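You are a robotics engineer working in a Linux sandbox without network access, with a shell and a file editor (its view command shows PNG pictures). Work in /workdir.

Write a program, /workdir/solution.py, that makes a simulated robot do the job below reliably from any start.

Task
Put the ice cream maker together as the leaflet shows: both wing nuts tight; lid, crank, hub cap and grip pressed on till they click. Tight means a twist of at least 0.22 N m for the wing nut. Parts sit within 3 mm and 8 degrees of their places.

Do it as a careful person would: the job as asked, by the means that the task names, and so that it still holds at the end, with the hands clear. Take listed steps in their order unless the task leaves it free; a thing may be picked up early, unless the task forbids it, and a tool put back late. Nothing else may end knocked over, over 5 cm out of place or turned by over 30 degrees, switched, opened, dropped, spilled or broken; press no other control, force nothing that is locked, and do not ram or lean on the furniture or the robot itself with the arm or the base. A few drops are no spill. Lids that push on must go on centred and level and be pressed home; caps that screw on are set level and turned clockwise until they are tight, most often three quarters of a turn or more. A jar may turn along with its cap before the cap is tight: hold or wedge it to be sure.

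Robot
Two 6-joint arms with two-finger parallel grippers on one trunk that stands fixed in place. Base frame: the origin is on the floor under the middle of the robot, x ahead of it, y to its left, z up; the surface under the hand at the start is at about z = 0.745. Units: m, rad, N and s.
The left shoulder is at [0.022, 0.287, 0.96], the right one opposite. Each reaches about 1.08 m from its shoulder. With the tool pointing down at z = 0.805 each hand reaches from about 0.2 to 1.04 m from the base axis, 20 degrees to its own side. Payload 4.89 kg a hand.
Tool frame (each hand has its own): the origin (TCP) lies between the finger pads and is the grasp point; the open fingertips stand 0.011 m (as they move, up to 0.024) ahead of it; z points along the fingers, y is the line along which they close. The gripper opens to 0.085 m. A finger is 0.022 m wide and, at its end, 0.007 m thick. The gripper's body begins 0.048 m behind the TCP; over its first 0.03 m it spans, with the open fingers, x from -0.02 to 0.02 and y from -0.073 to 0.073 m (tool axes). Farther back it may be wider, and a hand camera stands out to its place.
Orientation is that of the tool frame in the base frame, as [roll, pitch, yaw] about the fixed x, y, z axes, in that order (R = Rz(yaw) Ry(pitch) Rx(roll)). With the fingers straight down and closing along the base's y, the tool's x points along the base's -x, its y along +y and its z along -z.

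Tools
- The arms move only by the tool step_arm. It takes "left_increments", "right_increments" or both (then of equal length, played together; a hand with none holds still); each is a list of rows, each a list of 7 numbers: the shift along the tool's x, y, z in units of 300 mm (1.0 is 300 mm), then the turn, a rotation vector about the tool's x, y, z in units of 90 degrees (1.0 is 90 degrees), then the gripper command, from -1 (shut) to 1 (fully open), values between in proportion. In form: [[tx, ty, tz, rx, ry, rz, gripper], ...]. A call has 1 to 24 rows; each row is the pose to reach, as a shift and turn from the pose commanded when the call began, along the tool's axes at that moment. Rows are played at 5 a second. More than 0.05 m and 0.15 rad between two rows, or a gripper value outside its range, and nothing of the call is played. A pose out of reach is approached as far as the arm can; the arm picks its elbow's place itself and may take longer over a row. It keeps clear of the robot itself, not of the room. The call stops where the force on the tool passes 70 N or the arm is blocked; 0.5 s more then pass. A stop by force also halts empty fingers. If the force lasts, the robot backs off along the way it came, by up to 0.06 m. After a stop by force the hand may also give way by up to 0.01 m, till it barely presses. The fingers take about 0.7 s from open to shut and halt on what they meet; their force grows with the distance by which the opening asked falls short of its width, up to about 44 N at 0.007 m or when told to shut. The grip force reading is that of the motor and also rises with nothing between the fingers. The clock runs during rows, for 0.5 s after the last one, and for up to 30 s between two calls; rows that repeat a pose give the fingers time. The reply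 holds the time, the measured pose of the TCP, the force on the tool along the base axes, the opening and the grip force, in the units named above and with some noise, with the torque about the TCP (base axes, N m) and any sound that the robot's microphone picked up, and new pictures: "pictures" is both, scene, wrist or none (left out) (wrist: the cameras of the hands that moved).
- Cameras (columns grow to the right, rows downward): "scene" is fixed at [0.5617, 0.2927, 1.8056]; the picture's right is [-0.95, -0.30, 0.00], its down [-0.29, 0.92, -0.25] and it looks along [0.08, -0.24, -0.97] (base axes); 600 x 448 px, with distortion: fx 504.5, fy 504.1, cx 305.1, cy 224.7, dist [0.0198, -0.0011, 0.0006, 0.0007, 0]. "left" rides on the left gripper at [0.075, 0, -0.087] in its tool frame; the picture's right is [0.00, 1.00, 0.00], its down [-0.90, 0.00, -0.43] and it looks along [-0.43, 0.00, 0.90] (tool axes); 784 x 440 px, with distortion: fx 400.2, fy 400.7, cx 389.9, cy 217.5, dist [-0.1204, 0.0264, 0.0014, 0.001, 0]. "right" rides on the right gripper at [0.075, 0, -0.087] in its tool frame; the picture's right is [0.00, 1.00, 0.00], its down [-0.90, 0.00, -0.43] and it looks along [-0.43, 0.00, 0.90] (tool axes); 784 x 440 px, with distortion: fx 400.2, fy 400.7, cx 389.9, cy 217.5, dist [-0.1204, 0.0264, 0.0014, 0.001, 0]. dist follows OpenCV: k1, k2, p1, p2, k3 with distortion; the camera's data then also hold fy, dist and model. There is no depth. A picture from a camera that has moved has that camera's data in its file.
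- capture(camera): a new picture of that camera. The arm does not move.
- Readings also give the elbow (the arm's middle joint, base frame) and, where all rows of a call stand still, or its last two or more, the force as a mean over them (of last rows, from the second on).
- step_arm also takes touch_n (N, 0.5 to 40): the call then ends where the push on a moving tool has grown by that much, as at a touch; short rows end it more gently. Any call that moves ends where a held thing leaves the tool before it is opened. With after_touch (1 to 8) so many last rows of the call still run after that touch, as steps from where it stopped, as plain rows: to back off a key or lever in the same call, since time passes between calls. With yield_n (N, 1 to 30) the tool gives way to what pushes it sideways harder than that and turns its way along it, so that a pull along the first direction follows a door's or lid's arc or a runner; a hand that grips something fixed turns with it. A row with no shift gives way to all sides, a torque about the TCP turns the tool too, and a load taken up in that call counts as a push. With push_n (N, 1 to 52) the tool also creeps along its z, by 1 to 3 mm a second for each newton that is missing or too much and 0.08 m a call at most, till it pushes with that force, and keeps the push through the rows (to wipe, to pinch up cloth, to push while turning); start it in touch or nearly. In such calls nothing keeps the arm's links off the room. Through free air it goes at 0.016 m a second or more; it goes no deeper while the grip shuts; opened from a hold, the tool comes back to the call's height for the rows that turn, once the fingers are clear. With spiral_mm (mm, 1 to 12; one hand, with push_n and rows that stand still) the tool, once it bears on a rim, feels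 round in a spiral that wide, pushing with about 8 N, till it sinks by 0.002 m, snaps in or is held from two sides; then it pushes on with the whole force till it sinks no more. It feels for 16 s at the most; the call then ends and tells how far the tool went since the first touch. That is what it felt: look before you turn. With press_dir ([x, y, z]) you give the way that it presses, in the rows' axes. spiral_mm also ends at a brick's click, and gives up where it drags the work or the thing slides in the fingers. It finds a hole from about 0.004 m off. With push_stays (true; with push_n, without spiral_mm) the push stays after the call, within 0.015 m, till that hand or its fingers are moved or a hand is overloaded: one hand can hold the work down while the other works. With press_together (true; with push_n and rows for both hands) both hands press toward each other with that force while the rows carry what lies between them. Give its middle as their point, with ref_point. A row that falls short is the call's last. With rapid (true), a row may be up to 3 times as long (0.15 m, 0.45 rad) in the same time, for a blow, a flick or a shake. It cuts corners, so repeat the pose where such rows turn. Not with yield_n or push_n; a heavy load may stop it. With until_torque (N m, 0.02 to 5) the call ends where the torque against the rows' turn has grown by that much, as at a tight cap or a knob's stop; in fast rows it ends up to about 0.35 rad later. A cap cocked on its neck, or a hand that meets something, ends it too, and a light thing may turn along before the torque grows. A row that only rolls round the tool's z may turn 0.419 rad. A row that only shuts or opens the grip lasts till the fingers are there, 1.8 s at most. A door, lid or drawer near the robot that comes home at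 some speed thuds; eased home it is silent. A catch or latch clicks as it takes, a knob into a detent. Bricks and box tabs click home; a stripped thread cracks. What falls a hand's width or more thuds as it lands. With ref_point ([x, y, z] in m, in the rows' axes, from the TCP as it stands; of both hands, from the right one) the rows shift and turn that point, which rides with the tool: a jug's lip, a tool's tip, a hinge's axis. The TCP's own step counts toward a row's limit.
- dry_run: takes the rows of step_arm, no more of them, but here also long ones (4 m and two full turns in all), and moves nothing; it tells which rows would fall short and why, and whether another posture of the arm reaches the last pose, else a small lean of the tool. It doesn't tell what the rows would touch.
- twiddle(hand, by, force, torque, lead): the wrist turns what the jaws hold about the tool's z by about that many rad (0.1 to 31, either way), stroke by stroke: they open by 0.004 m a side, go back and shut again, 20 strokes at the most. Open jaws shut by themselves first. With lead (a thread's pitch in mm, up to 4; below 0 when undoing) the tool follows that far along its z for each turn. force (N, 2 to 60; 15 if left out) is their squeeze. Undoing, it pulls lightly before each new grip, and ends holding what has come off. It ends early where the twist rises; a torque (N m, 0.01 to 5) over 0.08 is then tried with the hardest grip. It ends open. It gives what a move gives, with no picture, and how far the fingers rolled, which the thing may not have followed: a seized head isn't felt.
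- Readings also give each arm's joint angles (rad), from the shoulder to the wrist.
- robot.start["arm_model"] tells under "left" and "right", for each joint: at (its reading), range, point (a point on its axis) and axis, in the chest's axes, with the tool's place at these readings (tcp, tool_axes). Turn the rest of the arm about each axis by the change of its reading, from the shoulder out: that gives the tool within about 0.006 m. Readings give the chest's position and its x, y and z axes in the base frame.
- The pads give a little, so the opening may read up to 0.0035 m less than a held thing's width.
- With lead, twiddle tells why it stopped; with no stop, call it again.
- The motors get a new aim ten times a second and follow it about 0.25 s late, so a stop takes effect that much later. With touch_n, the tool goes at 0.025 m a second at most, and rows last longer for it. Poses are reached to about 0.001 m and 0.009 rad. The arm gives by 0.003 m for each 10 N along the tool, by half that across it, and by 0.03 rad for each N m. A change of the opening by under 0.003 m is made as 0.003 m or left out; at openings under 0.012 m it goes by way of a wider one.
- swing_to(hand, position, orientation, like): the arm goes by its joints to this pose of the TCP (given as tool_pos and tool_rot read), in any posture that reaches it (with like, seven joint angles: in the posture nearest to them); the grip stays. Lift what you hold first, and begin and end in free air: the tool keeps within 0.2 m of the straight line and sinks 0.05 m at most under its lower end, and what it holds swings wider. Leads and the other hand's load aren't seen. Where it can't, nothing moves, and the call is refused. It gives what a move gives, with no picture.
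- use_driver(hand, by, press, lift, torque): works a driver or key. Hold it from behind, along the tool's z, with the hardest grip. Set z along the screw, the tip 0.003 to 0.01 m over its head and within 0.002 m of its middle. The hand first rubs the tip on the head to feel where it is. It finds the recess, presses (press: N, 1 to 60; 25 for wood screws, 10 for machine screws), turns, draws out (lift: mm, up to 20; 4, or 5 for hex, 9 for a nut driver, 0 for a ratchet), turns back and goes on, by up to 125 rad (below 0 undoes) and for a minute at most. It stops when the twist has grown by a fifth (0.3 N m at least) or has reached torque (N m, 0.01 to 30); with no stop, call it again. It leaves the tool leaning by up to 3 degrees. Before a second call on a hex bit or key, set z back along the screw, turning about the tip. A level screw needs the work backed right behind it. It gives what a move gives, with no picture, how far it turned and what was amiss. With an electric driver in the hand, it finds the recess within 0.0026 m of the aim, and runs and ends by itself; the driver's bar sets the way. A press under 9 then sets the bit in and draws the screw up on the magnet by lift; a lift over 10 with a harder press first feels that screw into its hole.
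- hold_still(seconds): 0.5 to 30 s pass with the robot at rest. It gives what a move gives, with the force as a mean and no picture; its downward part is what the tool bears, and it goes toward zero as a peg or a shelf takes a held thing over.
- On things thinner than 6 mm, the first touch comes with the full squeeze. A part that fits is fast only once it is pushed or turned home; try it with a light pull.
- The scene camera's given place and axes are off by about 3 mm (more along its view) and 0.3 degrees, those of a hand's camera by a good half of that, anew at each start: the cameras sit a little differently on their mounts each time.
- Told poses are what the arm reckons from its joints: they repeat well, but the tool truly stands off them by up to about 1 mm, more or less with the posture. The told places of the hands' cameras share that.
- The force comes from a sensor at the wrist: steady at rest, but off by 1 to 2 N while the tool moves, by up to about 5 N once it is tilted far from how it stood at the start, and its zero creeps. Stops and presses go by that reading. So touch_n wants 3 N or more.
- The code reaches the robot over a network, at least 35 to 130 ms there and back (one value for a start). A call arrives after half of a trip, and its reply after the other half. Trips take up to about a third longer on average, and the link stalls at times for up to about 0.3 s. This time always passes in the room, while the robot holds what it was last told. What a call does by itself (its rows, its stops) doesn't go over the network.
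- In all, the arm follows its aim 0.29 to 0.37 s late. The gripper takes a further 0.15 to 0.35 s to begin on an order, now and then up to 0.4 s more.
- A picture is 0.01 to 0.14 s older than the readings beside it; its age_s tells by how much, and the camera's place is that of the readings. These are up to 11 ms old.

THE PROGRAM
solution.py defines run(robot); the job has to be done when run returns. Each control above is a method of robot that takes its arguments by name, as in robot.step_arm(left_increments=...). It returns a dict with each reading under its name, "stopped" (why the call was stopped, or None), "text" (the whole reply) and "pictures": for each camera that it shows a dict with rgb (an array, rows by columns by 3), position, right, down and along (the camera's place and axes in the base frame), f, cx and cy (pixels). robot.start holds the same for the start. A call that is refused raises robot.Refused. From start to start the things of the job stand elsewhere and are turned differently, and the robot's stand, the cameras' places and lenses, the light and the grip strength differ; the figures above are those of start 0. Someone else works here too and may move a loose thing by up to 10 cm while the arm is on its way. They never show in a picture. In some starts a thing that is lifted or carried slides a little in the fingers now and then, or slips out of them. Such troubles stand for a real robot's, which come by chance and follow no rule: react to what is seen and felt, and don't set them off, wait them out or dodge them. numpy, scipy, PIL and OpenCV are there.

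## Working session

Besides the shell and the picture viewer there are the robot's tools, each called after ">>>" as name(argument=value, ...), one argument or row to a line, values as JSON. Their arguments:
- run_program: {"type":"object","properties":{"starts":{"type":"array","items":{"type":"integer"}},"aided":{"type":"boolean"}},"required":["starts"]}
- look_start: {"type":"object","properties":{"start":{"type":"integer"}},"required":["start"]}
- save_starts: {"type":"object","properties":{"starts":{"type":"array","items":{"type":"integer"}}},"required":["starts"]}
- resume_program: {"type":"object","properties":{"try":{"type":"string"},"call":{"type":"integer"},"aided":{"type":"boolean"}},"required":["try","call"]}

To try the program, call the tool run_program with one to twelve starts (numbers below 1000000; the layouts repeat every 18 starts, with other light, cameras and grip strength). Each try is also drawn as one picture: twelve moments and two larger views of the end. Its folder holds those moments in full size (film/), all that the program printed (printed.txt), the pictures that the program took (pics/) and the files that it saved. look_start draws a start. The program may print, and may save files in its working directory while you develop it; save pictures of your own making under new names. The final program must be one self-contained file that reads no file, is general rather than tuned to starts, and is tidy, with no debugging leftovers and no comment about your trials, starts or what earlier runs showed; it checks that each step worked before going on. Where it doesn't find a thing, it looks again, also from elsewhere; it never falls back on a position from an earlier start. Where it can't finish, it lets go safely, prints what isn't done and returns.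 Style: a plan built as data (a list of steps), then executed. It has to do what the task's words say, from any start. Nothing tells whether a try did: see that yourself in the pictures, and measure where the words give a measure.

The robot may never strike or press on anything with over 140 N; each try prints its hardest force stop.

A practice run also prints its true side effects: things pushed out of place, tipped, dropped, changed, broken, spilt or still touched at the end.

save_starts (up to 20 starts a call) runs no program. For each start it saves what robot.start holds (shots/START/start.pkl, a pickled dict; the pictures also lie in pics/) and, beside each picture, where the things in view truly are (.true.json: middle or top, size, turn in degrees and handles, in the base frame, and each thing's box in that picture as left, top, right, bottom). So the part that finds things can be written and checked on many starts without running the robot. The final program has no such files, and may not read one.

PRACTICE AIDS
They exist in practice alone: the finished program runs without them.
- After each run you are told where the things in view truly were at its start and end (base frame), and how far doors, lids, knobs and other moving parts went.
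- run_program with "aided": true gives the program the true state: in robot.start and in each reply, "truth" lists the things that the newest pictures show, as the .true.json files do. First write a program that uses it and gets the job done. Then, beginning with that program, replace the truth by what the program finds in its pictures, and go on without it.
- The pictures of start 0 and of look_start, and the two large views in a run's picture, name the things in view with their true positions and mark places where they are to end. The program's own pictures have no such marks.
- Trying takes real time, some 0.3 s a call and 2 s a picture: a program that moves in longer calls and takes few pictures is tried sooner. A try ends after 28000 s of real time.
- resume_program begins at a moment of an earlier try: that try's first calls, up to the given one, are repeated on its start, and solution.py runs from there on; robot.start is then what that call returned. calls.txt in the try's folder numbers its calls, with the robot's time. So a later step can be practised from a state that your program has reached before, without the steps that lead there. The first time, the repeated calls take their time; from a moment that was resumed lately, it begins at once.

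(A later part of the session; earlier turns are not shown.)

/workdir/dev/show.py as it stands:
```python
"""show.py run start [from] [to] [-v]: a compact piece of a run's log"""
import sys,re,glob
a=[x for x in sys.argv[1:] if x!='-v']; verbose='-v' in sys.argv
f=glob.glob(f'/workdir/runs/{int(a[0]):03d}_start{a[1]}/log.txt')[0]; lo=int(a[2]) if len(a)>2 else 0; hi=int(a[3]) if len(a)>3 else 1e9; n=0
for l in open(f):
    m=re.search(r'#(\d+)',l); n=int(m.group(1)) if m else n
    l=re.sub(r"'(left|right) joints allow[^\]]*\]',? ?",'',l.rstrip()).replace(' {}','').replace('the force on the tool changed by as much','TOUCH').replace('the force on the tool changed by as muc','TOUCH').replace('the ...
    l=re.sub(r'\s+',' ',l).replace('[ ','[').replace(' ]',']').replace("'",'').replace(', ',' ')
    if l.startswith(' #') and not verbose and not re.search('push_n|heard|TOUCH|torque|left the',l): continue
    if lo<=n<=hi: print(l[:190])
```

>>> run_program(
  starts=[64,55],
)

```text
start 64: the program ran to its end; ended at 181 s after 104 calls; force stops 0; side effects: none; picture: runs/017_start64/film.png
truly, at the start (base frame, m): ice cream maker tub middle [0.611, -0.081, 0.826], turned 5.0 degrees; cream can middle [0.746, 0.296, 0.807], turned 89.0 degrees; dasher middle [0.679, 0.093, 0.841], turned 62.0 degrees; freezer bridge middle [0.72, -0.34, 0.769], turned -90.0 degrees; shaft bushing middle [0.584, 0.119, 0.765], turned 147.0 degrees; cream can lid middle [0.638, 0.229, 0.767], turned -152.0 degrees; wing nut middle [0.608, -0.282, 0.765], turned -159.0 degrees; wing nut middle [0.488, -0.359, 0.765], turned 49.0 degrees; freezer crank middle [0.54, -0.288, 0.777], turned -90.0 degrees; hub cap middle [0.635, -0.471, 0.764], turned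 -111.0 degrees; crank grip middle [0.851, -0.423, 0.758], turned -16.0 degrees; first ice cream maker parts board middle [0.615, 0.206, 0.756], turned -88.0 degrees; second ice cream maker parts board middle [0.62, -0.34, 0.759], turned -90.0 degrees
truly, at the end (base frame, m): ice cream maker tub middle [0.611, -0.081, 0.826], turned 5.0 degrees; cream can middle [0.746, 0.296, 0.807], turned 89.0 degrees; dasher middle [0.679, 0.093, 0.841], turned 62.0 degrees; freezer bridge middle [0.72, -0.34, 0.769], turned -90.0 degrees; shaft bushing middle [0.584, 0.119, 0.765], turned 147.0 degrees; cream can lid middle [0.638, 0.229, 0.767], turned -152.0 degrees; wing nut middle [0.608, -0.282, 0.765], turned -159.0 degrees; freezer crank middle [0.54, -0.288, 0.777], turned -90.0 degrees; hub cap middle [0.635, -0.471, 0.764], turned -111.0 degrees; crank grip middle [0.851, -0.423, 0.758], turned -16.0 degrees; ice cream maker leaflet middle [0.969, -0.146, 0.878], turned -82.0 degrees; first ice cream maker parts board middle [0.615, 0.206, 0.756], turned -88.0 degrees; second ice cream maker parts board middle [0.62, -0.34, 0.759], turned -90.0 degrees

start 55: the program ran to its end; ended at 178 s after 104 calls; force stops 0; side effects: none; picture: runs/017_start55/film.png
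truly, at the start (base frame, m): ice cream maker tub middle [0.72, 0.147, 0.826], turned -30.0 degrees; cream can middle [0.817, 0.509, 0.807], turned 69.0 degrees; dasher middle [0.886, 0.375, 0.841], turned -152.0 degrees; freezer bridge middle [0.87, -0.14, 0.769], turned -90.0 degrees; shaft bushing middle [0.711, 0.371, 0.765], turned -30.0 degrees; cream can lid middle [0.629, 0.569, 0.765], turned 26.0 degrees; wing nut middle [0.751, -0.019, 0.765], turned 168.0 degrees; wing nut middle [0.748, -0.112, 0.765], turned -177.0 degrees; freezer crank middle [0.69, -0.088, 0.777], turned -90.0 degrees; hub cap middle [0.726, -0.166, 0.764], turned 85.0 degrees; crank grip middle [0.736, -0.325, 0.758], turned -133.0 degrees; second ice cream maker parts board middle [0.77, -0.14, 0.759], turned -90.0 degrees; first ice cream maker parts board middle [0.767, 0.459, 0.756], turned -95.0 degrees
truly, at the end (base frame, m): ice cream maker tub middle [0.72, 0.147, 0.826], turned -30.0 degrees; cream can middle [0.817, 0.509, 0.807], turned 69.0 degrees; dasher middle [0.886, 0.375, 0.841], turned -152.0 degrees; freezer bridge middle [0.87, -0.14, 0.769], turned -90.0 degrees; shaft bushing middle [0.711, 0.371, 0.765], turned -30.0 degrees; cream can lid middle [0.629, 0.569, 0.765], turned 26.0 degrees; wing nut middle [0.751, -0.019, 0.765], turned 168.0 degrees; wing nut middle [0.748, -0.112, 0.765], turned -177.0 degrees; freezer crank middle [0.69, -0.088, 0.777], turned -90.0 degrees; hub cap middle [0.726, -0.166, 0.764], turned 85.0 degrees; crank grip middle [0.736, -0.325, 0.758], turned -133.0 degrees; second ice cream maker parts board middle [0.77, -0.14, 0.759], turned -90.0 degrees; ice cream maker leaflet middle [1.097, 0.097, 0.878], turned -92.0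 degrees; first ice cream maker parts board middle [0.767, 0.459, 0.756], turned -95.0 degrees
```

```bash
cd /workdir && cat runs/017_start64/log.txt | grep -v '^   #' | cut -c1-260; echo;  cat runs/017_start55/log.txt | grep -v '^   #' | grep -A1 -E 'mean' | cut -c1-200 | grep mean
```

```text
zero [ 0.1   0.2   0.2  -0.12 -0.04  0.  ] [ 0.1   0.2   0.2  -0.12 -0.04  0.  ] [ 0.1   0.2   0.2  -0.12 -0.04  0.  ] [ 0.1   0.2   0.2  -0.12 -0.04  0.  ] [ 0.1   0.2   0.2  -0.12 -0.04  0.  ]
1mm mean [ 0.34  0.25  0.74 -0.12 -0.04  0.  ] sd [0.28 0.24 0.42 0.   0.   0.  ] lag1 [-0.3  -0.04 -0.5 ]
    [ 0.38  0.4   0.74 -0.06  0.24 -0.01  0.69  0.54 -0.02  0.45] [ 0.3   0.48  0.28 -0.31  0.32  0.53  0.38 -0.07  0.25  0.38]
4mm mean [ 0.02  0.6   0.45 -0.12 -0.04  0.  ] sd [0.26 0.13 0.27 0.   0.   0.  ] lag1 [-0.3   0.24 -0.22]
    [-0.23  0.09 -0.02 -0.2   0.56  0.02  0.22 -0.2  -0.33  0.31] [0.67 0.6  0.67 0.77 0.62 0.81 0.44 0.37 0.55 0.49]
40mm mean [ 0.11  0.38  0.6  -0.12 -0.06 -0.  ] sd [0.18 0.3  0.17 0.04 0.03 0.  ] lag1 [ 0.01  0.4  -0.45]
    [ 0.18  0.01  0.18  0.11 -0.08  0.44  0.25  0.26 -0.2  -0.06] [ 0.13 -0.05  0.35  0.26  0.48 -0.08  0.46  0.62  0.68  0.89]
40mm r4 mean [ 0.01  0.53  0.58 -0.12 -0.04  0.  ] sd [0.27 0.28 0.13 0.   0.   0.  ] lag1 [-0.19  0.22 -0.69]
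    [-0.51  0.03  0.23 -0.02  0.11  0.26  0.21  0.04  0.27 -0.47] [0.81 0.4  0.05 0.39 0.73 0.71 1.04 0.38 0.31 0.5 ]
roll [-0.1   0.    0.7  -0.21  0.14  0.26] [ 0.   0.6 -0.1] [-0.08  0.01  0.  ]
roll [-0.1   0.    0.8  -0.08 -0.15  0.17] [-0.2  0.8 -0.1] [-0.1  -0.03 -0.01]
roll [-0.1   0.    0.7  -0.02 -0.04  0.07] [0.3 0.6 0.3] [-0.07  0.04 -0.01]
roll [-0.2   0.    0.9  -0.08 -0.15  0.06] [ 0.1  0.5 -0.5] [-0.06  0.03  0.  ]
[[-2.96706, 2.96706], [-1.65806, 1.95477], [0.0, 0.0], [0.03491, 2.86234], [-1.15192, 4.76475], [-2.96706, 2.96706], [-3.05433, 3.05433]]
zero [-0.1 -0.1  0.   0.   0.   0. ] [-0.1 -0.1  0.   0.   0.   0. ] [-0.1 -0.1  0.   0.   0.   0. ] [-0.1 -0.1  0.   0.   0.   0. ] [-0.1 -0.1  0.   0.   0.   0. ]
1mm mean [ 0.04 -0.08  0.24  0.    0.    0.  ] sd [0.32 0.21 0.22 0.   0.   0.  ] lag1 [0.23 0.03 0.11]
    [-0.17  0.07 -0.12 -0.53 -0.04  0.38  0.62  0.02 -0.21  0.36] [-0.18 -0.2  -0.11 -0.23 -0.35 -0.09  0.3  -0.13 -0.17  0.35]
4mm mean [ 0.04 -0.13  0.47  0.    0.    0.  ] sd [0.24 0.25 0.28 0.   0.   0.  ] lag1 [ 0.27 -0.17 -0.51]
    [-0.02  0.32  0.3  -0.13  0.4   0.13  0.09 -0.08 -0.35 -0.25] [-0.21 -0.3  -0.64  0.28 -0.25 -0.26 -0.11  0.07 -0.03  0.13]
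40mm mean [ 0.06 -0.5   0.46  0.01 -0.02  0.  ] sd [0.27 0.22 0.19 0.02 0.04 0.  ] lag1 [ 0.09 -0.24  0.43]
    [ 0.24 -0.4  -0.22  0.25  0.38  0.35 -0.11 -0.22  0.3  -0.01] [-0.82 -0.45 -0.77 -0.38 -0.36 -0.75 -0.3  -0.13 -0.59 -0.42]
40mm r4 mean [ 0.07 -0.36  0.54  0.    0.    0.  ] sd [0.22 0.19 0.32 0.   0.   0.  ] lag1 [-0.73 -0.1   0.45]
    [ 0.08 -0.01  0.09 -0.15  0.45 -0.09 -0.08  0.34 -0.23  0.3 ] [-0.53 -0.34 -0.14 -0.38 -0.12 -0.51 -0.29 -0.08 -0.52 -0.7 ]
roll [ 0.3  -0.6   0.4   0.    0.1  -0.19] [0.  0.5 0.4] [-0.07  0.   -0.04]
roll [ 0.2  -0.7   0.4   0.04 -0.11 -0.06] [-0.1  0.2  0.6] [-0.02 -0.01 -0.02]
roll [ 0.2  -0.6   0.3   0.15  0.03  0.01] [0.1 0.2 0. ] [-0.01  0.   -0.02]
roll [ 0.2  -0.7   0.4   0.09 -0.09 -0.11] [0.  0.4 0.3] [-0.05  0.   -0.01]
[[-2.96706, 2.96706], [-1.65806, 1.95477], [0.0, 0.0], [0.03491, 2.86234], [-1.15192, 4.76475], [-2.96706, 2.96706], [-3.05433, 3.05433]]
END t 181.2 real 120

1mm mean [ 0.08  0.61  0.46  0.06  0.13 -0.  ] sd [0.26 0.36 0.28 0.02 0.04 0.  ] lag1 [-0.71  0.53 -0.22]
4mm mean [ 0.08  0.86  0.56  0.05  0.13 -0.  ] sd [0.22 0.28 0.33 0.05 0.03 0.  ] lag1 [ 0.29  0.44 -0.37]
40mm mean [-0.09  0.71  0.45  0.02  0.04 -0.  ] sd [0.25 0.28 0.29 0.05 0.05 0.  ] lag1 [0.15 0.4  0.05]
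40mm r4 mean [ 0.11  0.66  0.29  0.07  0.15 -0.  ] sd [0.2  0.43 0.13 0.   0.   0.  ] lag1 [-0.75  0.24 -0.11]
1mm mean [ 0.28 -0.2   0.19  0.12  0.04  0.  ] sd [0.32 0.31 0.29 0.   0.   0.  ] lag1 [-0.25 -0.34  0.09]
4mm mean [ 0.13 -0.16  0.29  0.12  0.04  0.  ] sd [0.27 0.36 0.25 0.   0.   0.  ] lag1 [ 0.01 -0.18 -0.56]
40mm mean [-0.   -0.54  0.34  0.13  0.02  0.  ] sd [0.4  0.23 0.34 0.02 0.04 0.  ] lag1 [-0.01 -0.15 -0.37]
40mm r4 mean [ 0.01 -0.58  0.31  0.12  0.04  0.  ] sd [0.17 0.23 0.23 0.   0.   0.  ] lag1 [-0.27  0.13 -0.56]
```

```bash
cd /workdir && for s in 55 59 66; do echo == $s; python dev/show.py 16 $s | grep -E "gauge|inserted|take" | sed -E 's/seen=\[[^]]*\]//; s/c=\[[^]]*\]//; s/open=.*//' | cut -c1-150; done | grep -v take
```

```text
== 55
 gauge #51 share=0.60 [59.8]  shift [-0. -0. 1.7] turn [0.2 -0.4 -0.6]  yaw=-59 tilt=0.5 ERR=[-0.2 0.2 -0.6] true yaw=34.0 tilt=0
 inserted h=1.3
 gauge #82 share=0.65 [65.4]  shift [-0.1 -0.1 -0.2] turn [0.1 0.1 0.9]  yaw=-31 tilt=0.4 ERR=[-0.5 -0.6 -0.1] true yaw=149.0 tilt=0
 inserted h=-0.3
 gauge #113 share=0.55 [54.9]  shift [0. 0. 0.3] turn [0.6 -0.8 -0.]  yaw=-60 tilt=1.1 ERR=[-0.8 0.1 -1.1] true yaw=-27.0 tilt=1
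 inserted h=1.0
== 59
 gauge #79 share=0.57 [56.6]  shift [1.1 0. 0.1] turn [0.3 -0.4 0.4]  yaw=-115 tilt=0.5 ERR=[-0.2 0. -0.8] true yaw=-25.0 tilt=0
 inserted h=0.5
 gauge #111 share=0.60 [60.4]  shift [0. -0.2 0.5] turn [0.2 0.5 0.4]  yaw=169 tilt=0.7 ERR=[0. 0.6 -0.9] true yaw=-10.0 tilt=1
 inserted h=-0.4
 gauge #168 share=0.55 [55.4]  shift [-0.2 -0.2 -0.1] turn [-0.4 -0.8 -0.2]  yaw=110 tilt=1.1 ERR=[-0.9 -0. -0.8] true yaw=-10.0 tilt=1
 inserted h=5.0
 gauge #227 share=0.73 [72.7]  shift [0.4 -0.1 -0.9] turn [-0.1 0.3 -0.]  yaw=170 tilt=0.5 ERR=[0.8 0.2 -1.2] true yaw=170.0 tilt=0
 inserted h=0.1
 gauge #258 share=0.76 [76.4]  shift [-0.3 -0.1 0.1] turn [-0.2 0. 0.]  yaw=35 tilt=0.5 ERR=[-0.5 -0.2 -0.8] true yaw=-125.0 tilt=1
 inserted h=-4.5
== 66
 gauge #51 share=0.58 [58.1]  shift [0.7 -0.1 0.1] turn [-0.4 -0.6 -0.8]  yaw=54 tilt=0.8 ERR=[0.2 0.2 -0.3] true yaw=-126.0 tilt=0
 inserted h=0.2
 gauge #82 share=0.54 [53.5]  shift [0.5 -0.1 -0.3] turn [-0.1 0.2 -0.5]  yaw=-67 tilt=0.4 ERR=[-0.4 0.5 -0.5] true yaw=-67.0 tilt=0
 inserted h=-0.5
 gauge #114 share=0.50 [50.5]  shift [0.4 0. -0.1] turn [0.3 -0.6 -0.]  yaw=52 tilt=0.9 ERR=[-0.7 -0. -0.4] true yaw=46.0 tilt=1
 inserted h=1.0
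 gauge #150 share=0.83 [83.4]  shift [-1.1 -0.1 0.8] turn [0.1 0.2 0.3]  yaw=-68 tilt=0.3 ERR=[0.8 -0.7 -0.3] true yaw=-68.0 tilt=0
 inserted h=0.1
 gauge #181 share=0.72 [71.6]  shift [-0.2 -0. -0.6] turn [-0.5 -0.3 -0.]  yaw=-142 tilt=0.8 ERR=[-0.3 0.3 -0.3] true yaw=-112.0 tilt=1
 inserted h=-0.5
 gauge #214 share=0.56 [56.4]  shift [-0.4 -0.2 1.7] turn [-0.8 0.6 0.3]  yaw=-158 tilt=1.0 ERR=[1.6 -0.6 -1.] true yaw=-158.0 tilt=1
 inserted h=5.0
```

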